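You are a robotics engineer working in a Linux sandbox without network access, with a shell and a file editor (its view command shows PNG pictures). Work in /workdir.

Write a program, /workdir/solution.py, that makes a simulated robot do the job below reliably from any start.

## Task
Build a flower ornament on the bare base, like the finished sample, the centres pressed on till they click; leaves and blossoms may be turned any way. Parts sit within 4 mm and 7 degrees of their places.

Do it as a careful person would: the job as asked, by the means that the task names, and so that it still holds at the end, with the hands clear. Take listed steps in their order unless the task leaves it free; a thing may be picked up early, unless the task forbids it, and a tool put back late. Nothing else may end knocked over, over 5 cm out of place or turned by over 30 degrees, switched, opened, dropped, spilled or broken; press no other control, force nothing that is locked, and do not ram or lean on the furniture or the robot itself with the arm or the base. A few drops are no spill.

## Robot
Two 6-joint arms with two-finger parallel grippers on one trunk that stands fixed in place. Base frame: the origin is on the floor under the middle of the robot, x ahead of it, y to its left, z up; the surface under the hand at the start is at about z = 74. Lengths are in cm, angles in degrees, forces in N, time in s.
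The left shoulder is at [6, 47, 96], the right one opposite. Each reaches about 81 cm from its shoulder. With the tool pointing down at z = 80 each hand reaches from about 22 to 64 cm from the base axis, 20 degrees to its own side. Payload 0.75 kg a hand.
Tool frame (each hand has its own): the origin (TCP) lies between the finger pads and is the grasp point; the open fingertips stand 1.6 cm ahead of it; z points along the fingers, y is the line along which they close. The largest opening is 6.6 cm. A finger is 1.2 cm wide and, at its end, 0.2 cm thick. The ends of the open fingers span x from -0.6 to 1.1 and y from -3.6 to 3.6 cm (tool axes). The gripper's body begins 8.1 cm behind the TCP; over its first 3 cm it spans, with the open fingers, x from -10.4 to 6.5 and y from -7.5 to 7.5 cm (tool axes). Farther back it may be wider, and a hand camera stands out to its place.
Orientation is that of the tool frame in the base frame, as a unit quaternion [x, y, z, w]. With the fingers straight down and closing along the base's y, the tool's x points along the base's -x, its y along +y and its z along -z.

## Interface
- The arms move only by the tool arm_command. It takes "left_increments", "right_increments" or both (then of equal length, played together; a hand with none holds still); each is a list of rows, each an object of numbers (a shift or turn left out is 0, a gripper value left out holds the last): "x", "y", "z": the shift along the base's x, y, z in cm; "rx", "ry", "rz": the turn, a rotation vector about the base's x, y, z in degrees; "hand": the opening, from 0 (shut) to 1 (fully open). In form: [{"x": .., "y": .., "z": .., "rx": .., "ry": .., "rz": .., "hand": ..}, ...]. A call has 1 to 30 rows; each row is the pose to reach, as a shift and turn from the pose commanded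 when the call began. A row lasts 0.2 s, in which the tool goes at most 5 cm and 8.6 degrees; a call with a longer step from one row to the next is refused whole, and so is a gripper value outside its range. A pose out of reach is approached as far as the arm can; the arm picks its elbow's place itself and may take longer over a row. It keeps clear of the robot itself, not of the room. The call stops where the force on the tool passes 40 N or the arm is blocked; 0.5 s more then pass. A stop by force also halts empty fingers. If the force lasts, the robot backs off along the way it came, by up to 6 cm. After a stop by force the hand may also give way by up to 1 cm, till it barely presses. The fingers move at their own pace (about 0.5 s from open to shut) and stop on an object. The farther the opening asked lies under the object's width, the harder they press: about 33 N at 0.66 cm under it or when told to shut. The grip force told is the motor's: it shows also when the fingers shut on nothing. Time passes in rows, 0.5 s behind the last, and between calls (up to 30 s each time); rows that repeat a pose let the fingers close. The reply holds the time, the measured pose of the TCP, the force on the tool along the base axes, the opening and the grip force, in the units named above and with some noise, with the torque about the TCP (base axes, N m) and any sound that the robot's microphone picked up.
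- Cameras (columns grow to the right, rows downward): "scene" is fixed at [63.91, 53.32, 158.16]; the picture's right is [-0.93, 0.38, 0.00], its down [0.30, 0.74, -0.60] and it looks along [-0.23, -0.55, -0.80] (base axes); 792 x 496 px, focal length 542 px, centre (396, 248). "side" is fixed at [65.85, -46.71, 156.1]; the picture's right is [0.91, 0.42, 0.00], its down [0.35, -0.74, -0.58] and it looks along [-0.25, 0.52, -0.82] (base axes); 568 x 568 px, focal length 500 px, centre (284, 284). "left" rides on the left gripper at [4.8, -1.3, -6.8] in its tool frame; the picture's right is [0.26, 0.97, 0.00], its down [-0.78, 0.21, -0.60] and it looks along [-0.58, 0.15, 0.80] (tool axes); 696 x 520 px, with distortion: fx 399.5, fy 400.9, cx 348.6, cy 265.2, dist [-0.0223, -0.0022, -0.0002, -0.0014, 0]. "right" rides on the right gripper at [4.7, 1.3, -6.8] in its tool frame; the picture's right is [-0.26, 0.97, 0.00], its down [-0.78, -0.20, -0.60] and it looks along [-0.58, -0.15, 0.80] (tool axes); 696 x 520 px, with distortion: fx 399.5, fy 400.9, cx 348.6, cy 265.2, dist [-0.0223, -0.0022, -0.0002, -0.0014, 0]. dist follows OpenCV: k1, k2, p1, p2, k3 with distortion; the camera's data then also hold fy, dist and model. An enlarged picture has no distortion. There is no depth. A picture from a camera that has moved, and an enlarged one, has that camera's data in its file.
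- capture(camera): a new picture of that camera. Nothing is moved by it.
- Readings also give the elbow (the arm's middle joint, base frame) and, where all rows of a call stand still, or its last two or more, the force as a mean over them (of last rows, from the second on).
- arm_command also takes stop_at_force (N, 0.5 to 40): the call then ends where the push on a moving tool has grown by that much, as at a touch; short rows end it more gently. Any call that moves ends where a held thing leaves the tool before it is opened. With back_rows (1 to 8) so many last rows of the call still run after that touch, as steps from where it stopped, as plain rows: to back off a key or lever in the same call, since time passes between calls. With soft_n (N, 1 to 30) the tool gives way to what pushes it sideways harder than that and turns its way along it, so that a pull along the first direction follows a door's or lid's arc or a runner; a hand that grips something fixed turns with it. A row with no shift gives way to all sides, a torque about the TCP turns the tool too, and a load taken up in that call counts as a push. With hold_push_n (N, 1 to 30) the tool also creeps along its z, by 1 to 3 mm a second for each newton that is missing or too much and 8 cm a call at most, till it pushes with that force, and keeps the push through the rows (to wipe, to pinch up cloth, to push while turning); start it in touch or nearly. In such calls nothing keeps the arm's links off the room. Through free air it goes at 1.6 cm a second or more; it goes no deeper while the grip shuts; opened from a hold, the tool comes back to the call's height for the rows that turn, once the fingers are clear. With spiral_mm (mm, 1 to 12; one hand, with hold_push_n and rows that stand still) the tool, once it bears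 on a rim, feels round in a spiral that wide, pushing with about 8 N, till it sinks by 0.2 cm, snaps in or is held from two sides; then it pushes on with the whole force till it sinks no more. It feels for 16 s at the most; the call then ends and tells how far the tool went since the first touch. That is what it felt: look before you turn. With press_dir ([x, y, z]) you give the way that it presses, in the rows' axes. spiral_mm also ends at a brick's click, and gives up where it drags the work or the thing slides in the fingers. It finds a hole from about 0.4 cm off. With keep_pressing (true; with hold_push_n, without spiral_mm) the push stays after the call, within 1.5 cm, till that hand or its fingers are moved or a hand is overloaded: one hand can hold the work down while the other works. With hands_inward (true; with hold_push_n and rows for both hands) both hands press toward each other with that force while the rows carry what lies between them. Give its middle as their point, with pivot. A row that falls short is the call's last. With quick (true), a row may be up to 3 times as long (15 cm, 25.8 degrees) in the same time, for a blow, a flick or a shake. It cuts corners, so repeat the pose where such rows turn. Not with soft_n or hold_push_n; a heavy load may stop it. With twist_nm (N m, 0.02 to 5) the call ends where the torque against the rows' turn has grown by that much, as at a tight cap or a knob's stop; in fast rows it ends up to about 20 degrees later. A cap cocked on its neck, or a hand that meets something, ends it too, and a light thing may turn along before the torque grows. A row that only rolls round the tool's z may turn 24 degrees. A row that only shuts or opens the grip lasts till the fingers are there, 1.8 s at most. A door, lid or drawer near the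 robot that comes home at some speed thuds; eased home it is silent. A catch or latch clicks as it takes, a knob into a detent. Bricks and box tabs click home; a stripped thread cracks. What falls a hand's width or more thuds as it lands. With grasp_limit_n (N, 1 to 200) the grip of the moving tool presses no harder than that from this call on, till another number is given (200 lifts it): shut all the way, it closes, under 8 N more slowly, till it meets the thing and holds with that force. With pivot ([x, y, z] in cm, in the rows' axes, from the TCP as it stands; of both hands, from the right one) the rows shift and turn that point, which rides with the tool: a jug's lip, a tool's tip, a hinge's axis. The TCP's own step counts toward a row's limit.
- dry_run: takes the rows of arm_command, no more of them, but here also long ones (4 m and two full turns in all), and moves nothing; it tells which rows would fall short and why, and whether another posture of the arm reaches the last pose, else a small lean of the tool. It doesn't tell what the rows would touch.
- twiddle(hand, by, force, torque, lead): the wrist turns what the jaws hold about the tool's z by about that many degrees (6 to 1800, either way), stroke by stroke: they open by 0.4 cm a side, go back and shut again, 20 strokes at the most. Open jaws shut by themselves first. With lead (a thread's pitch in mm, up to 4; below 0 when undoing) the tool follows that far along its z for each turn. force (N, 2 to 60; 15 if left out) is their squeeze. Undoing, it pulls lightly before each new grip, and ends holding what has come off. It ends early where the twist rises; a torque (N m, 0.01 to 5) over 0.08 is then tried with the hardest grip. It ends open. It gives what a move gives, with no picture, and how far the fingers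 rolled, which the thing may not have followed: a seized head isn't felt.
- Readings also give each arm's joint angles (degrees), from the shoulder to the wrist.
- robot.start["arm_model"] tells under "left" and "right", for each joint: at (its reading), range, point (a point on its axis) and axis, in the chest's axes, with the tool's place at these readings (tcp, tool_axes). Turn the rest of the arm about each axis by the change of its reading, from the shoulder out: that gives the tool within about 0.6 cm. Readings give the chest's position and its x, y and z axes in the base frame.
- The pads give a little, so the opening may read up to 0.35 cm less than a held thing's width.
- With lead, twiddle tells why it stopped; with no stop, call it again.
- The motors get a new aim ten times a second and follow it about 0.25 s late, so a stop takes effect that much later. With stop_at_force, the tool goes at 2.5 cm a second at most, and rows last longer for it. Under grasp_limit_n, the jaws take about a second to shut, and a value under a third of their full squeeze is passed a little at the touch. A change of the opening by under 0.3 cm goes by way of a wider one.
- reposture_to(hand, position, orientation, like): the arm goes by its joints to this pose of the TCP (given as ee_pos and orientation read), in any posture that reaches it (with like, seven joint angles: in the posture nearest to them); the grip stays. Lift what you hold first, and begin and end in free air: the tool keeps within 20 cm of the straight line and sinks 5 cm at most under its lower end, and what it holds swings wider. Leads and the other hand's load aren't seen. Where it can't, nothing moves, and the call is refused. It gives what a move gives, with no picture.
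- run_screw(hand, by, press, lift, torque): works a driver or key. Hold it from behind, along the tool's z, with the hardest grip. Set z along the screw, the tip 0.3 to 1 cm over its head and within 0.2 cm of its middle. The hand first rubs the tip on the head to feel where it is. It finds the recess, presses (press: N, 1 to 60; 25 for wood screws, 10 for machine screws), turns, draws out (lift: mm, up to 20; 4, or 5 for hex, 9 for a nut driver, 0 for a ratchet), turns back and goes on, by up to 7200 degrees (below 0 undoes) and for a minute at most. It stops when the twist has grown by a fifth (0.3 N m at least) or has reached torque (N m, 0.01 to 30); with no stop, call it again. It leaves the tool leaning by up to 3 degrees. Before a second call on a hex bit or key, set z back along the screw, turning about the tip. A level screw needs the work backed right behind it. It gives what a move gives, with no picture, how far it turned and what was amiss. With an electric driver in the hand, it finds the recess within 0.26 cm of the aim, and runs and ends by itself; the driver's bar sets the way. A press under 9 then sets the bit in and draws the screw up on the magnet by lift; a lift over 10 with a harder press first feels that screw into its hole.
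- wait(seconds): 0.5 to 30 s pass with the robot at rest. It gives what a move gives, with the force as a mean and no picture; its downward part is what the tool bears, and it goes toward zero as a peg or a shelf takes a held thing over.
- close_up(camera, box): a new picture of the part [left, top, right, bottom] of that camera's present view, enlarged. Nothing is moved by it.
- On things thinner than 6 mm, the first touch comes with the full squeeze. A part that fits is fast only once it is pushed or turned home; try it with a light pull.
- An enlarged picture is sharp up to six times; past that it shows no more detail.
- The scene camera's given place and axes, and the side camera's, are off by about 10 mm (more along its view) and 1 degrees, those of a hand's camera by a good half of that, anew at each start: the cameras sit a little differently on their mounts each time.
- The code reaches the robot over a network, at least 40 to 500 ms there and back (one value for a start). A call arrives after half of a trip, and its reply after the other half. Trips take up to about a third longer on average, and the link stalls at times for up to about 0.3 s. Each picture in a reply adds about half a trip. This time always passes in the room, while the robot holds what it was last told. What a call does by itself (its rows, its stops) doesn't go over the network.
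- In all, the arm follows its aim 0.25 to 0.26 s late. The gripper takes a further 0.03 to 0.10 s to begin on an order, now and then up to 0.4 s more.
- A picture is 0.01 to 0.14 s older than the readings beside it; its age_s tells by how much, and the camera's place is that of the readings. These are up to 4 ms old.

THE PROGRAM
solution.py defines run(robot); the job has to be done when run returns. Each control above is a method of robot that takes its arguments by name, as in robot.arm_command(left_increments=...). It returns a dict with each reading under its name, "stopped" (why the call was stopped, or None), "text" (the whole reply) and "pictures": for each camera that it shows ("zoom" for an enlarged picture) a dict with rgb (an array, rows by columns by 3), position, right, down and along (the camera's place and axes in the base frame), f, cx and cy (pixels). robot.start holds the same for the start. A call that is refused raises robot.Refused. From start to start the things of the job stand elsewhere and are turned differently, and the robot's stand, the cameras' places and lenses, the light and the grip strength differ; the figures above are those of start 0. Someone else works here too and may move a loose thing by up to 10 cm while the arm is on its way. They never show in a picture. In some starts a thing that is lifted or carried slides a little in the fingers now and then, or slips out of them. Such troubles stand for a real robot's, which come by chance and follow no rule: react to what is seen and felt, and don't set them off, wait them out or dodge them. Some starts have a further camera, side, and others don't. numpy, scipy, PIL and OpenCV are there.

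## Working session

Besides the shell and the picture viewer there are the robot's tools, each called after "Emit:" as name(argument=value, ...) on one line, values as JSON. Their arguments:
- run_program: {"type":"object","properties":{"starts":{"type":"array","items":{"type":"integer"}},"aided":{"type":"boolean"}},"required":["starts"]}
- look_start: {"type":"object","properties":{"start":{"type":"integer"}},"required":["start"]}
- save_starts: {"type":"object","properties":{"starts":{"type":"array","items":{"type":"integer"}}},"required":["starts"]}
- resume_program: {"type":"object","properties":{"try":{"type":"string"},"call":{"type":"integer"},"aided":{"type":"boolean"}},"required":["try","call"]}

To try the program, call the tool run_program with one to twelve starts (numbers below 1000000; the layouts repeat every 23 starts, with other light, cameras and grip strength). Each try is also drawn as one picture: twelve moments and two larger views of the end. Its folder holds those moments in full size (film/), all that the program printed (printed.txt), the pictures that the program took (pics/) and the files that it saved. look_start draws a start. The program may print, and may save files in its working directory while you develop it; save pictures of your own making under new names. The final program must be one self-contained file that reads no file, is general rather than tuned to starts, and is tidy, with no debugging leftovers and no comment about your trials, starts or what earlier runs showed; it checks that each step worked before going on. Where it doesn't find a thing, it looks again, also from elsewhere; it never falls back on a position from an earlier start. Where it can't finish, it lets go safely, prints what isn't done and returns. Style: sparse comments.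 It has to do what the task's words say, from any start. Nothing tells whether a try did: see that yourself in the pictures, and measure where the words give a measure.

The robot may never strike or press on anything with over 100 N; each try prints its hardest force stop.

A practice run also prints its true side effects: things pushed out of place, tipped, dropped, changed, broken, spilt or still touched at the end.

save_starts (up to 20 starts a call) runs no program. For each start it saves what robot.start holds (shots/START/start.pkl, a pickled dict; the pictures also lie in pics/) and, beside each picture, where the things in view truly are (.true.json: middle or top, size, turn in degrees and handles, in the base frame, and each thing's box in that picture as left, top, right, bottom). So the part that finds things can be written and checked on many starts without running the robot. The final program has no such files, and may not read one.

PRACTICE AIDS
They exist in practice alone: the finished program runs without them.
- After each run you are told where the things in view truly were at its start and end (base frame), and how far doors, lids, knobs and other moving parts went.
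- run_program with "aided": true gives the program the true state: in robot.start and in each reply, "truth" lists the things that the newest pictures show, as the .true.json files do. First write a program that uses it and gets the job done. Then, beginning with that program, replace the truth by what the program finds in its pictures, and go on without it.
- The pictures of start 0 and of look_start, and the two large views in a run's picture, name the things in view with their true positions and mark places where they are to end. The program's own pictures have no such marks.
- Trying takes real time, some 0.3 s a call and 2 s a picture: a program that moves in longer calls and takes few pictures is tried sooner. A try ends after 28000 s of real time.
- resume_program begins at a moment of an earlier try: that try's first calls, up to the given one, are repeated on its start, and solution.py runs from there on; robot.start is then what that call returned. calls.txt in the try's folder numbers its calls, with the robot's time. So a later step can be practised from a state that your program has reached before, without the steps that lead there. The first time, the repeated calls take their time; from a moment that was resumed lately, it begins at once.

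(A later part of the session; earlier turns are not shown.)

```bash
cd /workdir && ls -la . src && wc -l src/*.py && cat build.py && cat src/00_head.py src/10_shapes.py
```

```text
.:
total 164
drwxr-xr-x  9 agent agent  4096 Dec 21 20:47 .
drwxr-xr-x 22 root  root   4096 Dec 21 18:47 ..
-rw-r--r--  1 agent agent   435 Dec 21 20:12 build.py
-rw-r--r--  1 agent agent  1907 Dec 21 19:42 cal007.pkl
-rw-r--r--  1 agent agent  2788 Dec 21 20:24 dev.py
-rw-r--r--  1 agent agent  1992 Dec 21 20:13 devtail.py
-rw-r--r--  1 agent agent   876 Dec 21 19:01 mont.py
drwxr-xr-x  2 agent agent  4096 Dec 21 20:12 old
drwxr-xr-x  2 agent agent  4096 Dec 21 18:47 pics
drwxr-xr-x 31 agent agent  4096 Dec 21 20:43 runs
drwxr-xr-x 42 agent agent  4096 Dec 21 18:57 shots
-rw-r--r--  1 agent agent 83065 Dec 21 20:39 solution.py
drwxr-xr-x  2 agent agent  4096 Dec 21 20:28 src
drwxr-xr-x  3 agent agent  4096 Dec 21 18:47 start0
-rw-r--r--  1 agent agent   405 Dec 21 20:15 t1.py
-rw-r--r--  1 agent agent   324 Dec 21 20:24 t2.py
-rw-r--r--  1 agent agent  2003 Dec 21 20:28 t3.py
-rw-r--r--  1 agent agent   835 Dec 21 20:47 t4.py
drwxr-xr-x  2 agent agent  4096 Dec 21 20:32 v
-rw-r--r--  1 agent agent   492 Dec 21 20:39 x1.py
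-rw-r--r--  1 agent agent  1402 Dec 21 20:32 x2.py

src:
total 104
drwxr-xr-x 2 agent agent  4096 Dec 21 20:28 .
drwxr-xr-x 9 agent agent  4096 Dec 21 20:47 ..
-rw-r--r-- 1 agent agent  2735 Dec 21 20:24 00_head.py
-rw-r--r-- 1 agent agent  7673 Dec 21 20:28 10_shapes.py
-rw-r--r-- 1 agent agent 16190 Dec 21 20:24 20_vision.py
-rw-r--r-- 1 agent agent 11650 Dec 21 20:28 30_arm.py
-rw-r--r-- 1 agent agent  4115 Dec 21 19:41 40_calibration.py
-rw-r--r-- 1 agent agent  6138 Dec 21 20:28 45_space.py
-rw-r--r-- 1 agent agent  5426 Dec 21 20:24 50_finding.py
-rw-r--r-- 1 agent agent 16660 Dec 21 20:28 55_bench.py
-rw-r--r-- 1 agent agent  9994 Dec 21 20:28 60_planning.py
  101 src/00_head.py
  136 src/10_shapes.py
  336 src/20_vision.py
  221 src/30_arm.py
   80 src/40_calibration.py
  114 src/45_space.py
  115 src/50_finding.py
  316 src/55_bench.py
  197 src/60_planning.py
 1616 total
import glob,sys,re
src=''.join(open(f).read() for f in sorted(glob.glob('/workdir/src/*.py')))
if len(sys.argv)>1 and sys.argv[1]=='final':
    src=''.join(l for l in src.splitlines(True) if not l.rstrip().endswith('#D'))
else:
    for f in sys.argv[1:]: src+=open(f).read()
    src+=open('/workdir/devtail.py').read()
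compile(src,'solution.py','exec')
open('/workdir/solution.py','w').write(src); print(len(src.splitlines()),'lines')
"""Builds the clay flower ornament: hearts on the pegs, then stem, leaf, blossom and centre for each flower.

Every part is located by fitting its outline to the pictures. One hand carries it, and both
hand cameras line it up with its place before it is lowered.
"""
import copy
import itertools
import math

import cv2
import numpy as np
from scipy.spatial import ConvexHull
from scipy.spatial.transform import Rotation

cv2.setNumThreads(1)

HANDS = ("left", "right")
UP = np.array([0.0, 0.0, 1.0])
TABLE = 74.0


class Failed(Exception):
    """A step did not work out; the caller may look again and retry."""


# ---------------------------------------------------------------- geometry

def unit(v):
    return np.asarray(v, float) / (np.linalg.norm(v) + 1e-12)


def turn(rotvec):
    angle = math.hypot(*rotvec) + 1e-30
    x, y, z = (float(v) / angle for v in rotvec)
    c, s = math.cos(angle), math.sin(angle)
    k = 1 - c
    return np.array([[c + x * x * k, x * y * k - z * s, x * z * k + y * s],
                     [x * y * k + z * s, c + y * y * k, y * z * k - x * s],
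                     [x * z * k - y * s, y * z * k + x * s, c + z * z * k]])


def rotvec(R):
    cosine, axis = (R[0, 0] + R[1, 1] + R[2, 2] - 1) / 2, np.array([R[2, 1] - R[1, 2], R[0, 2] - R[2, 0], R[1, 0] - R[0, 1]]) / 2
    if cosine < -0.9:
        return Rotation.from_matrix(R).as_rotvec()
    sine = math.hypot(*axis) + 1e-30
    return axis * (math.atan2(sine, cosine) / sine)


def yawed(degrees):
    return turn([0, 0, np.radians(degrees)])


def pose(p=(0, 0, 0), R=np.eye(3)):
    T = np.zeros((4, 4))
    T[:3, :3], T[:3, 3], T[3, 3] = R, p, 1
    return T


def inverse(T):
    return pose(-T[:3, :3].T @ T[:3, 3], T[:3, :3].T)


def apply(T, points):
    return np.asarray(points, float) @ T[:3, :3].T + T[:3, 3]


def shifted(T, d):
    return pose(T[:3, 3] + d, T[:3, :3])


def heading(v):
    return np.degrees(np.arctan2(v[1], v[0]))


def toward(degrees):
    return np.array([np.cos(np.radians(degrees)), np.sin(np.radians(degrees)), 0.0])


def wrap(degrees, period=360.0):
    return (degrees + period / 2) % period - period / 2


def angle_between(a, b):
    return np.degrees(np.arccos(np.clip(unit(a) @ unit(b), -1, 1)))


def swing(a, b):
    """The shortest rotation that takes direction a to direction b."""
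    return turn(unit(np.cross(a, b)) * np.radians(angle_between(a, b)))


def flat(v):
    return float(np.hypot(v[0], v[1]))


def tool_axes(azimuth, tilt):
    """Fingers closing level, leaning by tilt from straight down toward the azimuth."""
    z = toward(azimuth) * np.sin(np.radians(tilt)) - UP * np.cos(np.radians(tilt))
    y = toward(azimuth + 90)
    return np.column_stack([np.cross(y, z), y, z])


# ---------------------------------------------------------------- the kit, in cm

class Shape:
    """Convex pieces and hole rims. rough: how far the thing strays from them; grain: step of a search;
    balls: stand-ins for keeping clear of it; halo: how much more than itself it is taken to hide."""

    def __init__(self, pieces, holes=(), balls=(), rough=0.02, grain=0.12, halo=0.1, exact_from=-np.inf):
        self.pieces, self.holes = [np.asarray(p, float) for p in pieces], list(holes)
        self.balls = np.array(balls, float).reshape(-1, 4)
        self.rough, self.grain, self.halo, self.exact_from = rough, grain, halo, exact_from
        self.cloud = np.vstack([p[::1 + len(p) // 40] for p in self.pieces])
        self.middle = (self.cloud.min(0) + self.cloud.max(0)) / 2
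        self.radius = np.linalg.norm(self.cloud - self.middle, axis=1).max()
        self.faces = [np.unique(ConvexHull(p).equations.round(4), axis=0) for p in self.pieces]


def ring(radius, z, x=0.0, y=0.0, n=32):
    a = np.arange(n) * 2 * np.pi / n
    return np.column_stack([x + radius * np.cos(a), y + radius * np.sin(a), np.full(n, z)])


def lathe(*profile):
    return np.vstack([ring(r, z) for r, z in profile])


def square(side, z):
    return np.array([(x * side / 2, y * side / 2, z) for x in (-1, 1) for y in (-1, 1)])


def arc(x, y, a, b, first, last, n):
    t = np.radians(np.linspace(first, last, n))
    return np.column_stack([x + a * np.cos(t), y + b * np.sin(t)])


def slab(length, width, height):
    a = np.linspace(-0.5, 0.5, 15)
    rim = [(u * length, v * width) for u in a for v in (-0.5, 0.5)] + [(v * length, u * width) for u in a for v in (-0.5, 0.5)]
    return np.array([(x, y, z) for x, y in rim for z in (0, height)])


def slab_balls(length, width, height):
    return [(x, y, height - 0.9, 0.9) for x in np.linspace(0.6 - length / 2, length / 2 - 0.6, int(length / 1.9) + 1)
            for y in np.linspace(0.6 - width / 2, width / 2 - 0.6, int(width / 1.9) + 1)]


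def pillow(border, *levels):
    """A flat convex piece: its border, counter-clockwise, is drawn in by some way at each height."""
    border = np.asarray(border, float)
    along = np.roll(border, -1, 0) - np.roll(border, 1, 0)
    outward = np.column_stack([along[:, 1], -along[:, 0]]) / np.linalg.norm(along, axis=1)[:, None]
    return np.vstack([np.column_stack([border - inset * outward, np.full(len(border), z)]) for inset, z in levels])


def blossom_shape():
    petal = pillow(np.vstack([arc(1.849, 0, 1.02, 1.128, -108, 108, 17), [(0.8, 0.75), (0, 0), (0.8, -0.75)]]),
                   (0.06, 0), (0, 0.15), (0, 0.84), (0.06, 0.96), (0.25, 1.06))
    rim = np.vstack([ring(2.3, 0.55, n=15), ring(1.2, 0.55, n=6)])
    return Shape([petal @ yawed(72 * k).T for k in range(5)], [ring(0.329, 1.0, n=20)],
                 [(*p, 0.58) for p in rim], rough=0.025)


def leaf_shape():
    quarter = [(2.843, 0.02), (2.7, 0.166), (2.2, 0.448), (1.5, 0.7), (0.9, 0.914), (0.45, 1.085), (0, 1.152)]
    half = quarter + [(-x, y) for x, y in quarter[-2::-1]]
    return Shape([pillow(half + [(-x, -y) for x, y in half], (0.06, 0), (0, 0.11), (0, 0.8), (0.155, 0.88))],
                 [ring(0.641, 0.942, n=24)], [(x, y, 0.5, 0.55) for x, y in ((0, 0.6), (0, -0.6), (1.2, 0), (-1.2, 0), (2.3, 0), (-2.3, 0))])


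def heart_shape():
    lobe = pillow(np.vstack([arc(1.103, 0.638, 1.061, 1.021, -35, 170, 19), [(-0.3, 0), (0, -1.688), (1.331, -0.609)]]),
                  (0.05, 0), (0, 0.11), (0, 0.99), (0.05, 1.1), (0.25, 1.15))
    tip = pillow([(0.03, -1.88), (0.45, -1.28), (-0.45, -1.28), (-0.03, -1.88)], (0.05, 0.02), (0, 0.11), (0, 0.99), (0.1, 1.09))
    return Shape([lobe, lobe * [-1, 1, 1], tip], [square(0.866, 1.145)],
                 [(s * x, y, 0.6, 0.6) for x, y in ((1.55, 0.6), (0.9, 1.05), (0.9, -0.3), (0.1, -1.25)) for s in (1, -1)])


def stem_shape(length):
    collar, shoulder = length - COLLAR, length - SHOULDER
    return Shape([lathe((0.5, 0), (0.584, 0.09), (0.584, collar - 0.3)),
                  lathe((0.584, collar - 0.59), (0.883, collar - 0.3), (0.883, collar)),
                  lathe((0.584, collar), (0.584, shoulder - 0.085), (0.5, shoulder)),
                  lathe((0.286, shoulder), (0.286, length - 0.095), (0.19, length))],
                 balls=[(0, 0, z, 0.6) for z in np.linspace(0.6, length - 0.6, int(length))] + [(0, 0, collar - 0.2, 0.9)],
                 rough=0.012, grain=0.08)


def gripper(opening):
    """Both fingers in the tool frame; only their last 3.5 cm are exact."""
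    tip = np.array([(0.92, 0.01, 1.66), (-0.08, 0.01, 1.66), (0.92, 0.15, 1.66), (-0.08, 0.15, 1.66),
                    (1.82, 0.45, -3), (-1.79, 0.47, -3), (1.82, 2.22, -3), (-1.79, 1.6, -3)])
    root = np.array([(x, y, z) for x, z in ((1.7, -2.3), (3.1, -3.6), (3.6, -5.5), (-1.6, -2.5), (-2.7, -5.5))
                     for y in (0.45 - 0.09 * (z + 3), 2.2 - 0.3 * (z + 3))])
    return Shape([piece * [1, side, 1] + [0, side * opening / 2, 0] for piece in (tip, root) for side in (1, -1)],
                 rough=0.012, grain=0.06, exact_from=-1.8)


def hand_boxes(opening):
    """The hand as boxes in the tool frame: low corner, high corner, and the extra room that each should get."""
    y = opening / 2
    boxes = [(-3, -7.5, -11.1, 3, 7.5, -7.3, 0.7), (-10.6, -2.6, -13, -2, 2.6, -8.1, 0.7),
             (-3.2, -3.2, -23, 3.2, 3.2, -11, 0.7), (3, -3, -9.5, 6.5, 3, -6.2, 0.1)]
    for x0, x1, y0, y1, z0, z1, room in ((-0.4, 0.95, 0, 0.7, 0.3, 1.6, 0), (-1.2, 1.5, 0.1, 1.5, -1.4, 0.3, 0),
                                         (-1.8, 1.9, 0.3, 2.2, -3, -1.4, 0.1), (-3, 3.6, 0.45, 3.5, -7.3, -3, 0.3)):
        boxes += [(x0, y + y0, z0, x1, y + y1, z1, room), (x0, -y - y1, z0, x1, -y - y0, z1, room)]
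    boxes = np.array(boxes, float)
    return boxes[:, :3], boxes[:, 3:6], boxes[:, 6]


def corners(low, high):
    return np.where((np.arange(8)[:, None] >> np.arange(3)) % 2, high[..., None, :], low[..., None, :])


# hue from, hue to, saturation where it begins to count and where it counts fully
COLOURS = {"clay": (8, 27, 0.28, 0.42), "green": (72, 140, 0.16, 0.28), "pink": (322, 356, 0.12, 0.24),
           "blue": (195, 222, 0.18, 0.32), "purple": (262, 305, 0.12, 0.24), "red": (345, 368, 0.35, 0.52),
           "orange": (20, 38, 0.50, 0.64), "yellow": (36, 60, 0.40, 0.58), "wood": (28, 52, 0.18, 0.32)}

BASE_TOP, FOOT, PEG_TOP = 3.0, 0.9, 4.35
COLLAR, SHOULDER, BLOSSOM_HEIGHT = 4.86, 1.89, 1.04
# as on the sample: the hole in the base, the stem's length and the blossom's colour; the peg and its heart
FLOWERS = [((3.5, 2.3), 9.6, "white"), ((-10.5, 2.3), 11.6, "pink"), ((10.5, 2.7), 13.6, "purple"), ((-3.5, 2.7), 15.6, "blue")]
HEARTS = [((-7.0, -2.2), "red"), ((7.0, -2.2), "orange")]

BASE = Shape([slab(28, 10.6, BASE_TOP)], [ring(0.64, BASE_TOP, *hole) for hole, _, _ in FLOWERS],
             slab_balls(28, 10.6, BASE_TOP), rough=0.015, grain=0.3, halo=-0.02)
PEG = Shape([np.vstack([square(0.78, 0), square(0.78, PEG_TOP - BASE_TOP)])], balls=[(0, 0, 0.8, 0.6)],
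            rough=0.015, grain=0.08, exact_from=0.1)
SOCKET = Shape([slab(5.4, 5.4, BASE_TOP)], balls=slab_balls(6.4, 6.4, BASE_TOP), halo=0.15)
PALM = Shape(corners(*hand_boxes(0)[:2])[:3], halo=0.3)
STEMS = {length: stem_shape(length) for _, length, _ in FLOWERS}
SHAPES = {"blossom": blossom_shape(), "leaf": leaf_shape(), "heart": heart_shape(),
          "centre": Shape([lathe((0.861, 0), (0.941, 0.074), (0.938, 0.851), (0.836, 1.148), (0.45, 1.34), (0.1, 1.4))],
                          balls=[(0, 0, 0.6, 0.95)], grain=0.08)}
PERIOD = {"blossom": 72, "leaf": 180, "heart": 360, "centre": 0, "stem": 0}
```

```bash
cd /workdir && cat src/20_vision.py src/30_arm.py
```

```text
# ---------------------------------------------------------------- outline fitting

def doubt(shift, angle):
    """Covariance of a pose in its own axes, from deviations in cm and degrees."""
    return np.diag(np.r_[np.broadcast_to(shift, 3), np.radians(np.broadcast_to(angle, 3))] ** 2)


def difference(A, B):
    D = inverse(A) @ B
    return np.r_[D[:3, 3], rotvec(D[:3, :3])]


class Body:
    """A frame whose pose relative to its parent is uncertain (with a covariance) or given (without)."""
    flat = False

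    def __init__(self, local, covariance=None, parent=None, shape=None, colour=None):
        self.local, self.prior = np.array(local), np.array(local)
        self.parent, self.shape, self.colour = parent, shape, colour
        self.covariance = self.spread = covariance

    @property
    def T(self):
        return self.local if self.parent is None else self.parent.T @ self.local

    def chain(self):
        return [self] + (self.parent.chain() if self.parent else [])

    def renew(self, drift):
        """Keeps what the last fit found as the prior of the next."""
        self.prior, self.covariance = self.local.copy(), self.spread + drift


class View:
    """An undistorted picture, seen from the body of its camera."""

    def __init__(self, picture, camera, gain, blockers=()):
        self.camera, self.blockers = camera, list(blockers)
        self.f, self.centre = picture["f"], np.array([picture["cx"], picture["cy"]], float)
        self.picture, self.gain, self.cache = picture, np.float32(gain / 255), {}
        self.size = np.array(picture["rgb"].shape[1::-1])

    @property
    def rgb(self):
        if "rgb" not in self.cache:
            self.cache["rgb"] = cv2.GaussianBlur(self.picture["rgb"].astype(np.float32) * self.gain, (0, 0), 0.8)
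        return self.cache["rgb"]

    @property
    def hsv(self):
        if "hsv" not in self.cache:
            self.cache["hsv"] = cv2.cvtColor(self.rgb, cv2.COLOR_RGB2HSV)
        return self.cache["hsv"]

    @property
    def feature(self):
        """Brightness and two colour contrasts, in which edges are sought."""
        if "feature" not in self.cache:
            r, g, b = cv2.split(np.sqrt(self.rgb + 0.02))
            self.cache["feature"] = cv2.merge([(r + g + b) / 3, 1.3 * (r - g), 0.9 * (g - b)])
        return self.cache["feature"]

    def project(self, points):
        local = apply(inverse(self.camera.T), points)
        depth = local[..., 2]
        return self.centre + self.f * local[..., :2] / np.maximum(depth, 0.1)[..., None], depth

    def rays(self, uv):
        xy = (np.asarray(uv, float) - self.centre) / self.f
        return np.concatenate([xy, np.ones_like(xy[..., :1])], -1) @ self.camera.T[:3, :3].T

    def on_plane(self, uv, height):
        origin, rays = self.camera.T[:3, 3], self.rays(uv)
        return origin + rays * ((height - origin[2]) / np.minimum(rays[..., 2], -1e-3))[..., None]

    def inside(self, uv, margin=0):
        return np.all((uv >= margin) & (uv <= self.size - 1 - margin), -1)

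    def likeness(self, colour):
        """How well each pixel matches a colour, from 0 to 1."""
        if colour not in self.cache:
            h, s, v = cv2.split(self.hsv)
            if colour == "white":
                m = ramp(s, 0.34, 0.22) * ramp(v, 0.25, 0.45)
            elif colour == "dark":
                m = ramp(v, 0.9, 0.1)
            else:
                low, high, dull, vivid = COLOURS[colour]
                off = np.abs(wrap(h - (low + high) / 2)) - (high - low) / 2
                m = ramp(off, 8, 0) * ramp(s, dull, vivid) * ramp(s * v, 0.02, 0.05)
            self.cache[colour] = m.astype(np.float32)
        return self.cache[colour]

    def edges(self, shrink):
        """Edge strength across eight directions, in a picture made smaller."""
        if shrink not in self.cache:
            small = cv2.resize(self.feature, None, fx=1 / shrink, fy=1 / shrink, interpolation=cv2.INTER_AREA)
            gx, gy = (cv2.Sobel(small, cv2.CV_32F, *d) / 4 for d in ((1, 0), (0, 1)))
            total = np.sqrt((gx * gx + gy * gy).sum(2))
            maps = []
            for a in np.arange(8) * np.pi / 8:
                across = np.linalg.norm(gx * np.float32(np.cos(a)) + gy * np.float32(np.sin(a)), axis=2)
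                maps.append(cv2.GaussianBlur((across / (total + 1e-6)) ** 6 * total / (total + 0.05), (0, 0), 0.8))
            self.cache[shrink] = np.array(maps)
        return self.cache[shrink]


def ramp(x, zero, one):
    return np.clip((x - zero) / (one - zero), 0, 1)


def pick_pixels(image, uv):
    uv = uv.astype(np.float32)
    return cv2.remap(image, uv[..., 0], uv[..., 1], cv2.INTER_LINEAR, borderMode=cv2.BORDER_REPLICATE)


class Patch:
    """The picture of one convex piece of a body."""

    def __init__(self, view, points):
        uv, depth = view.project(points)
        front = depth > 0.8
        self.seen = front.sum() > 2
        if not self.seen:
            return
        uv, depth, points = uv[front], depth[front], points[front]
        order = cv2.convexHull(uv.astype(np.float32), returnPoints=False)[:, 0]
        self.uv, self.depth, self.points = uv[order], depth[order], points[order]
        self.side = np.roll(self.uv, -1, 0) - self.uv
        self.length = np.linalg.norm(self.side, axis=1) + 1e-9
        self.normal = np.column_stack([self.side[:, 1], -self.side[:, 0]]) / self.length[:, None]
        self.offset = (self.normal * self.uv).sum(1)
        self.seen = len(order) > 2 and bool(np.all(self.uv.max(0) > -200) and np.all(self.uv.min(0) < view.size + 200))

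    def distance(self, uv):
        return (uv @ self.normal.T - self.offset).max(1)

    def border(self, step):
        ends = np.cumsum(self.length)
        along = np.arange(step / 2, min(ends[-1], 4000 * step), step)
        i = np.searchsorted(ends, along)
        j = (i + 1) % len(ends)
        t = 1 - (ends[i] - along) / self.length[i]
        w = t / self.depth[j] / (t / self.depth[j] + (1 - t) / self.depth[i])
        points = self.points[i] + w[:, None] * (self.points[j] - self.points[i])
        return points, self.uv[i] + t[:, None] * self.side[i], self.normal[i]


def patches(view, body):
    T = body.T
    return [p for p in (Patch(view, apply(T, piece)) for piece in body.shape.pieces) if p.seen]


def hidden(view, body, points):
    """Which of these points lie behind another body."""
    covered, origin = np.zeros(len(points), bool), view.camera.T[:3, 3]
    far = np.linalg.norm(points - origin, axis=1)
    rays = (points - origin) / far[:, None]
    others = [(other.T, other.shape) for other in view.blockers if other is not body]
    middles = np.reshape([T[:3, :3] @ shape.middle + T[:3, 3] for T, shape in others], (-1, 3)) - origin
    depth = middles @ rays.T
    apart = (middles ** 2).sum(1)[:, None] - depth ** 2 + (depth - np.clip(depth, 0, far)) ** 2
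    close = apart < (np.array([shape.radius for _, shape in others])[:, None] + 0.5) ** 2
    for k in np.flatnonzero(close.any(1)):
        (T, shape), near = others[k], np.flatnonzero(close[k])
        eye, along = apply(inverse(T), origin), rays[near] @ T[:3, :3]
        for faces in shape.faces:
            slope = along @ faces[:, :3].T
            at = (shape.halo - faces[:, :3] @ eye - faces[:, 3]) / np.where(np.abs(slope) < 1e-9, 1e-9, slope)
            enter, leave = np.where(slope < -1e-9, at, 0).max(1), np.where(slope < -1e-9, np.inf, at).min(1)
            covered[near] |= (enter < leave) & (enter < far[near]) & (leave > 1)
    return covered


def outline(view, body, step=5.0, margin=4):
    """Visible border samples of a body: points, pixels, outward normals, and whether they rim a hole."""
    own, T = patches(view, body), body.T
    eye = apply(inverse(T), view.camera.T[:3, 3])
    holes = [Patch(view, apply(T, rim)) for rim in body.shape.holes if unit(eye - rim.mean(0))[2] > 0.12]
    found = [np.zeros((0, 8))]
    for p in own + [h for h in holes if h.seen]:
        is_hole = p not in own
        points, uv, normal = p.border(step / 2 if is_hole else step)
        keep = view.inside(uv, margin) & ((points - T[:3, 3]) @ T[:3, 2] > body.shape.exact_from)
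        for other in own:
            if other is not p and not is_hole:
                keep &= other.distance(uv + normal) > 0
        found.append(np.column_stack([points, uv, normal, np.full(len(uv), is_hole)])[keep])
    found = np.vstack(found)
    found = found[~hidden(view, body, found[:, :3])]
    return found[:, :3], found[:, 3:5], found[:, 5:7], found[:, 7] > 0


def seek_edges(view, body, uv, normal, is_hole, reach):
    """The offset along each normal of the edge that best fits the body's colour, and its quality."""
    stride = max(1.0, reach / 12)
    n = int(np.ceil(reach / stride)) + 3
    s = np.arange(-n, n + 1) * stride
    line = uv[:, None] + s[None, :, None] * normal[:, None]
    feature, like = pick_pixels(view.feature, line), pick_pixels(view.likeness(body.colour), line)
    change = feature[:, 2:] - feature[:, :-2]
    strength = np.linalg.norm(change, axis=2)
    g = strength[:, 2:-2]
    inner, outer = (like[:, :-6] + like[:, 1:-5]) / 2, (like[:, 6:] + like[:, 5:-1]) / 2
    if body.colour == "white":
        fits = (0.25 + 0.75 * inner) * np.where(change[:, 2:-2, 0] < 0, 1.0, 0.6)
    elif body.colour == "dark":
        fits = np.where(change[:, 2:-2, 0] > 0, 1.0, 0.1)
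    else:
        fits = (0.06 + 0.94 * inner) * (1 - 0.7 * outer)
    fits[is_hole] = ((0.3 + 0.7 * outer) * np.where(change[:, 2:-2, 0] > 0, 1.0, 0.3))[is_hole]
    peak = (g >= strength[:, 1:-3]) & (g >= strength[:, 3:-1]) & view.inside(line[:, 3:-3], 2)
    quality = fits * peak * ramp(g, 0.008, 0.04) * (0.6 + 0.4 * ramp(g, 0.04, 0.25))
    best = np.argmax(quality * np.exp(-0.7 * (s[3:-3] / reach) ** 2), 1)
    row = np.arange(len(uv))
    before, at, after = (strength[row, best + k] for k in (1, 2, 3))
    fraction = np.clip(0.5 * (after - before) / np.maximum(2 * at - before - after, 1e-6), -0.5, 0.5)
    return s[best + 3] + fraction * stride, quality[row, best]


def adjust(matches, steps=3):
    """Moves the free bodies so that matched points land on their edges, within the priors."""
    free = list({id(b): b for m in matches for b in m["body"].chain() + m["view"].camera.chain()
                 if b.covariance is not None}.values())
    where = {id(b): slice(6 * i, 6 * i + 6) for i, b in enumerate(free)}
    for _ in range(steps):
        H, g = np.zeros((6 * len(free),) * 2), np.zeros(6 * len(free))
        for b in free:
            k, J = where[id(b)], np.eye(6)
            J[:3, :3] = b.prior[:3, :3].T @ b.local[:3, :3]
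            pull = J.T @ np.linalg.inv(b.covariance)
            H[k, k] += pull @ J
            g[k] += pull @ difference(b.prior, b.local)
        for m in matches:
            view, points, normal = m["view"], apply(m["body"].T, m["points"]), m["normal"]
            uv, depth = view.project(points)
            error = ((uv - m["target"]) * normal).sum(1)
            slope = np.column_stack([view.f * normal, -((uv - view.centre) * normal).sum(1)])
            slope = slope @ view.camera.T[:3, :3].T / depth[:, None]
            J = np.zeros((len(uv), len(g)))
            for sign, body in ((1, m["body"]), (-1, view.camera)):
                for b in body.chain():
                    if b.covariance is not None:
                        T = b.T
                        J[:, where[id(b)]] += sign * np.hstack([slope @ T[:3, :3], np.cross(points - T[:3, 3], slope) @ T[:3, :3]])
            w = m["weight"] / (1 + (error / m["scale"]) ** 2) ** 2
            H += J.T @ (J * w[:, None])
            g += J.T @ (w * error)
        spread = np.linalg.inv(H)
        step = -spread @ g
        for b in free:
            k = where[id(b)]
            b.local, b.spread = b.local @ pose(step[k][:3], turn(step[k][3:])), spread[k, k]


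def fit(pairs, slack=(0.4, 0.25, 0.15, 0.08, 0.05)):
    """Fits the bodies to their pictures together; slack is how far each pass seeks, in cm."""
    for far in slack:
        matches = []
        for view, body in pairs:
            points, uv, normal, is_hole = outline(view, body)
            if len(uv) < 4:
                continue
            px = view.f / view.project(points)[1]
            rough = np.where(is_hole, 0.012, body.shape.rough)
            reach = float(np.clip(np.median(px) * max(far, 2 * body.shape.rough), 2.5, 60))
            offset, quality = seek_edges(view, body, uv, normal, is_hole, reach)
            noise = np.hypot(0.5, rough * px)
            share = np.minimum(1, np.where(is_hole, 10.0, 5.0) / (0.6 * px))
            matches.append(dict(view=view, body=body, points=apply(inverse(body.T), points), normal=normal,
                                target=uv + offset[:, None] * normal, weight=quality * share / noise ** 2,
                                scale=np.maximum(2.2 * noise, 0.9 * far * px)))
        if matches:
            adjust(matches)


def agreement(view, body):
    """The share of the visible outline that lies on a fitting edge, and that outline's length in cm."""
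    points, uv, normal, is_hole = outline(view, body, 3.0)
    if len(uv) < 6:
        return 0.0, 0.0
    px = view.f / view.project(points)[1]
    near = np.hypot(1.3, 2.2 * body.shape.rough * px)
    offset, quality = seek_edges(view, body, uv, normal, is_hole, max(2.5, 1.5 * float(np.median(near))))
    length = np.where(is_hole, 1.5, 3.0) / px
    return float(np.average((np.abs(offset) < near) * ramp(quality, 0.08, 0.35), weights=length)), float(length.sum())


def silhouette(view, body, shrink=1):
    mask = np.zeros(tuple(np.round(view.size[::-1] / shrink).astype(int)), np.uint8)
    for p in patches(view, body):
        corners = np.clip((p.uv + 0.5) / shrink - 0.5, -3e4, 3e4)
        cv2.fillConvexPoly(mask, np.round(corners * 16).astype(np.int32), 1, shift=4)
    return mask


def scan(view, body, radius, yaws=(0,)):
    """Seeks the body within radius cm of its place, at these turns, and moves it to the best match."""
    start = body.local.copy()
    px = view.f / max(2.0, np.median(view.project(apply(body.T, body.shape.cloud))[1]))
    shrink = int(np.clip(round(px * body.shape.grain), 1, 12))
    edges = view.edges(shrink)
    height, width = edges.shape[1:]
    like = cv2.resize(view.likeness(body.colour), (width, height), interpolation=cv2.INTER_AREA)
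    n = int(min(radius * px / shrink + 2, 90))
    stack = np.pad(np.concatenate([edges, like[None]]), ((0, 0), (n + 4,) * 2, (n + 4,) * 2))
    windows = np.lib.stride_tricks.sliding_window_view(stack, (2 * n + 1, 2 * n + 1), (1, 2))
    dy, dx = np.mgrid[-n:n + 1, -n:n + 1]
    penalty = 0.12 * (dx * dx + dy * dy) / n ** 2
    best = (-1.0, None)
    for yaw in yaws:
        body.local = start @ pose(R=yawed(yaw))
        points, uv, normal, is_hole = outline(view, body, 2.0 * shrink, 0)
        if len(uv) < 8:
            continue
        bins = np.round(np.arctan2(normal[:, 1], normal[:, 0]) / (np.pi / 8)).astype(int) % 8
        chosen = np.arange(0, len(uv), 1 + len(uv) // 100)
        rim, score = chosen[~is_hole[chosen]], 0.0
        terms = [(rim, 8, -2.0, 0.3)] if body.colour == "white" else [(rim, 8, -2.0, 0.7), (rim, 8, 2.0, -0.45)]
        for i, layer, out, weight in [(chosen, bins[chosen], 0.0, 1.0)] + terms:
            x, y = np.clip(np.round((uv[i] + 0.5) / shrink + 3.5 + out * normal[i]).astype(int), 0, (width + 7, height + 7)).T
            score = score + weight * windows[layer, y, x].sum(0)
        score = score / len(chosen) - penalty
        k = np.unravel_index(np.argmax(score), score.shape)
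        if score[k] > best[0]:
            match = dict(view=view, body=body, points=apply(inverse(body.T), points), normal=normal,
                         target=uv + shrink * np.array([dx[k], dy[k]]), scale=1e4,
                         weight=np.full(len(uv), 30.0 / len(uv) / shrink ** 2))
            best = (float(score[k]), yaw, match)
    body.local = start
    if best[1] is not None:
        body.local, body.prior = start @ pose(R=yawed(best[1])), body.prior @ pose(R=yawed(best[1]))
        adjust([best[2]])
    return best[0]


# ---------------------------------------------------------------- arm kinematics

class Kinematics:
    """Joints in radians: waist, shoulder, elbow, forearm roll, wrist pitch, wrist roll."""

    def __init__(self, model, chest):
        real = [i for i, (low, high) in enumerate(model["range"]) if high > low]
        self.real = real
        self.limits = np.radians(model["range"])[real]
        at, point = np.radians(model["at"])[real], np.array(model["point"])[real] + chest
        self.side = float(np.sign(model["axis"][0][2]))
        self.shoulder = point[1]
        upper, fore = point[2] - point[1], point[4] - point[2]
        self.upper, self.fore = np.linalg.norm(upper), np.linalg.norm(fore)
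        self.hand = np.linalg.norm(np.array(model["tcp"]) + chest - point[4])
        self.kink = np.arctan2(upper @ toward(np.degrees(self.side * at[0])), upper[2]) - at[1]

    def frames(self, q):
        """The tool's pose, and a point on each joint's axis with that axis."""
        R = turn([0, 0, self.side * q[0]])
        pitch = R[:, 1]
        elbow = self.shoulder + self.upper * (R @ [np.sin(q[1] + self.kink), 0, np.cos(q[1] + self.kink)])
        R = R @ turn([0, q[1] + q[2] - np.pi / 2, 0])
        wrist, along = elbow + self.fore * R[:, 0], R[:, 0]
        R = R @ turn([self.side * q[3], 0, 0])
        bend = R[:, 1]
        R = R @ turn([0, q[4], 0]) @ turn([self.side * q[5], 0, 0])
        tool = pose(wrist + self.hand * R[:, 0], np.column_stack([-R[:, 2], R[:, 1], R[:, 0]]))
        points = np.array([self.shoulder, self.shoulder, elbow, wrist, wrist, wrist])
        return tool, points, np.array([self.side * UP, pitch, pitch, self.side * along, bend, self.side * R[:, 0]])

    def forward(self, q):
        return self.frames(q)[0]

    def jacobian(self, q):
        tool, points, axes = self.frames(q)
        return np.vstack([np.cross(axes, tool[:3, 3] - points).T, axes.T])

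    def solve(self, T, near=None):
        """Joints for a tool pose, elbow up, with the wrist nearest to a posture; None where out of reach."""
        w = T[:3, 3] - self.hand * T[:3, 2] - self.shoulder
        far = np.linalg.norm(w)
        if not 8 < far < self.upper + self.fore - 0.3:
            return None
        lift = np.arccos((self.upper ** 2 + far ** 2 - self.fore ** 2) / (2 * self.upper * far))
        inner = np.arccos((self.upper ** 2 + self.fore ** 2 - far ** 2) / (2 * self.upper * self.fore))
        waist, shoulder = np.arctan2(w[1], w[0]), np.arctan2(flat(w), w[2]) - lift - self.kink
        elbow = np.pi - inner + self.kink
        M = (turn([0, 0, waist]) @ turn([0, shoulder + elbow - np.pi / 2, 0])).T @ np.column_stack([T[:3, 2], T[:3, 1], -T[:3, 0]])
        q = np.array([self.side * waist, shoulder, elbow, self.side * np.arctan2(M[1, 0], -M[2, 0]),
                      np.arccos(np.clip(M[0, 0], -1, 1)), self.side * np.arctan2(M[0, 1], M[0, 2])])
        flipped = np.r_[q[:3], wrap(q[3] + np.pi, 2 * np.pi), -q[4], wrap(q[5] + np.pi, 2 * np.pi)]
        return min(q, flipped, key=lambda j: abs(j[3] - (0 if near is None else near[3])))

    def load(self, q):
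        """Roughly the torque of the arm's own weight on each joint, in N m."""
        tool, points, axes = self.frames(q)
        masses = ((0.8, (points[1] + points[2]) / 2, 1), (0.75, (points[2] + points[3]) / 2, 2),
                  (0.9, 0.55 * points[3] + 0.45 * tool[:3, 3], 5))
        return sum(-0.098 * kg * (np.cross(at - points, UP) * axes).sum(1) * (np.arange(6) <= last) for kg, at, last in masses)


def camera_pose(picture):
    u, _, v = np.linalg.svd(np.column_stack([picture["right"], picture["down"], picture["along"]]))
    return pose(picture["position"], u @ v)


def moved_by(x):
    return pose(x[:3], turn(x[3:]))


class Arm:
    """One arm: its true pose from the readings, and commands that make up for sag and joint friction."""
    SAG = np.radians([0, 0.16, 0.11, 0.3, 0.4, 0])
    BAND = np.radians([0.2, 0.65, 0.45, 0.2, 0.2, 0.25])
    GIVE = np.radians([0.8, 0.24, 0.24, 1.0, 0.5, 1.0])
    # deviations of the calibration: six joint offsets, flex of four joints, the camera's mount
    UNSURE = np.r_[np.radians([1.5, 1.0, 1.0, 3.0, 3.0, 3.0, 0.05, 0.1, 0.3, 0.3]), 0.5, 0.5, 1.0, np.radians([0.7] * 3)]

    def __init__(self, robot, hand):
        self.robot, self.hand = robot, hand
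        self.kin = Kinematics(robot.start["arm_model"][hand], np.array(robot.start["chest position"]))
        self.fix, self.tension = np.zeros(16), np.zeros(6)
        self.note(robot.start)
        self.nominal_mount = inverse(self.read) @ camera_pose(robot.start["pictures"][hand])
        self.aim, self.trust, self.held = None, 0.0, None
        self.anchor = self.frame = None

    def bodies(self):
        """Fingers and palm as they stand. Their frame hangs on an anchor, which takes up the arm's error hereabouts."""
        T = self.T
        if self.anchor is None or np.linalg.norm(difference(self.anchor.prior, T) * [1, 1, 1, 30, 30, 30]) > 14:
            self.anchor, self.frame = Body(T, doubt(0.25, 0.4)), None
        local = inverse(self.anchor.prior) @ T
        if self.frame is None or np.abs(self.frame.prior - local).max() > 0.02:
            self.frame = Body(local, doubt(0.02, 0.08), self.anchor)
        if self.held:
            self.held.parent = self.frame
        return [Body(np.eye(4), None, self.frame, gripper(self.opening), "dark"), Body(np.eye(4), None, self.frame, PALM)]

    @property
    def bias(self):
        """Takes the tool's pose by the readings to that by the latest pictures."""
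        return self.frame.T @ inverse(self.anchor.prior @ self.frame.prior)

    def note(self, reply):
        self.read = pose(reply[self.hand + "_ee_pos"], Rotation.from_quat(reply[self.hand + "_orientation"]).as_matrix())
        self.q = np.radians(reply[self.hand + "_joint angles"])[self.kin.real]
        self.opening = reply[self.hand + "_opening"]
        self.force = np.array(reply.get(self.hand + "_mean force", reply[self.hand + "_contact_force"]))

    @staticmethod
    def offsets(load, fix):
        return fix[:6] + np.r_[0, fix[6:10], 0] * load

    def true(self, read, q):
        """The true pose of the tool, from the readings of its pose and of the joints."""
        return read @ inverse(self.kin.forward(q)) @ self.kin.forward(q + self.offsets(self.kin.load(q), self.fix))

    @property
    def T(self):
        return self.true(self.read, self.q)

    @property
    def mount(self):
        return self.nominal_mount @ moved_by(self.fix[10:])

    @property
    def joints(self):
        """The true joint angles; the tool's pose is read more finely than the joints themselves."""
        rough = self.q + self.offsets(self.kin.load(self.q), self.fix)
        fine = self.kin.solve(self.T, rough)
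        return rough if fine is None or abs(rough[4]) < 0.12 else fine

    def command_for(self, joints, tension):
        load = self.kin.load(joints)
        return joints - self.offsets(load, self.fix) - self.SAG * load + tension

    def send(self, commands, opening=None, **options):
        """Plays joint commands as rows; the first command is the one that holds now."""
        poses = [self.kin.forward(commands[0])]
        for a, b in zip(commands, commands[1:]):
            for n in range(1, 80):
                more = [self.kin.forward(a + (b - a) * (i + 1) / n) for i in range(n)]
                steps = np.array([difference(A, B) for A, B in zip(poses[-1:] + more, more)])
                if (np.linalg.norm(steps[:, :3], axis=1).max() < 4.0 and np.linalg.norm(steps[:, 3:], axis=1).max() < 0.14
                        and np.abs(b - a).max() < 0.17 * n):
                    break
            poses += more
        self.aim, sounds = commands[-1], ""
        for first in range(0, len(poses) - 1, 30):
            origin, rows = poses[first], []
            for T in poses[first + 1:first + 31]:
                values = np.r_[T[:3, 3] - origin[:3, 3], np.degrees(rotvec(T[:3, :3] @ origin[:3, :3].T))]
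                rows.append(dict(zip(("x", "y", "z", "rx", "ry", "rz"), values.tolist())))
                if opening is not None:
                    rows[-1]["hand"] = float(np.clip(opening / 6.6, 0, 1))
            reply = self.robot.arm_command(**{self.hand + "_increments": rows}, **options)
            self.note(reply)
            sounds += reply["text"]
            if reply["stopped"]:
                self.aim, self.tension = None, np.zeros(6)
                break
        return dict(reply, text=sounds)

    def command_now(self):
        """The joint command that holds now: as it was sent, corrected by where the arm came to rest."""
        implied = self.command_for(self.joints, self.tension)
        return implied if self.aim is None else implied + self.trust * (self.aim - implied)

    def follow(self, path, opening=None, rest=0, gently=False, touch=False, **options):
        """Moves through true joint postures. gently: each joint first takes up its slack; touch: it may be blocked."""
        start = last = self.joints
        commands = [self.command_now()]
        for joints in path:
            step = joints - last
            before, self.tension = self.tension, np.where(np.abs(step) > 3e-4, np.sign(step) * self.BAND, self.tension)
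            if gently and len(commands) == 1 and np.any(before * self.tension <= 0):
                commands += [self.command_for(last, self.tension)] * 2
            commands.append(self.command_for(joints, self.tension))
            last = joints
        self.trust = 1.0 if touch else 0.4 if np.abs(last - start).max() < 0.06 else 0.0
        return self.send(commands + commands[-1:] * rest, opening, **options)

    def line(self, goal, step=1.0):
        """The joint postures along a straight line from the present pose."""
        T, joints, path = self.T, self.joints, []
        way, spin = goal[:3, 3] - T[:3, 3], rotvec(goal[:3, :3] @ T[:3, :3].T)
        n = int(max(np.linalg.norm(way), 25 * np.linalg.norm(spin)) / step) + 1
        for i in range(1, n + 1):
            joints = self.kin.solve(pose(T[:3, 3] + way * i / n, turn(spin * i / n) @ T[:3, :3]), joints)
            if joints is None:
                raise Failed("out of reach")
            path.append(joints)
        return path

    def slide(self, goal, step=1.0, **options):
        return self.follow(self.line(goal, step), gently=True, **options)

    def grip(self, opening, **options):
        return self.send([self.command_now()] * 2, opening, **options)

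    def press(self, forces):
        """Adds downward forces, one after the other, and takes them away again; gives the lowest pose and the sounds."""
        now, bend = self.command_now(), self.GIVE * (self.kin.jacobian(self.joints)[:3].T @ -UP) / 100
        reply = self.send([now] + [now + bend * newtons for newtons in forces] + [now + bend * forces[-1]] * 2)
        lowest = self.T
        if not reply["stopped"]:
            self.send([self.aim, now + bend * forces[-1] / 2, now])
        return lowest, reply["text"]

    def settle(self, goal, point, side, height, tries=5):
        """Nudges the arm till a point of the tool is at its goal, and gives what is left of the way."""
        for attempt in range(tries + 1):
            miss = apply(goal, point) - apply(self.T, point)
            turned = np.degrees(np.linalg.norm(difference(goal, self.T)[3:]))
            if attempt == tries or (flat(miss) < side and abs(miss[2]) < height and turned < 1.5):
                return miss
            self.follow(self.line(goal, 0.5), rest=1, gently=flat(miss) > 0.4 or abs(miss[2]) > 0.4)
```

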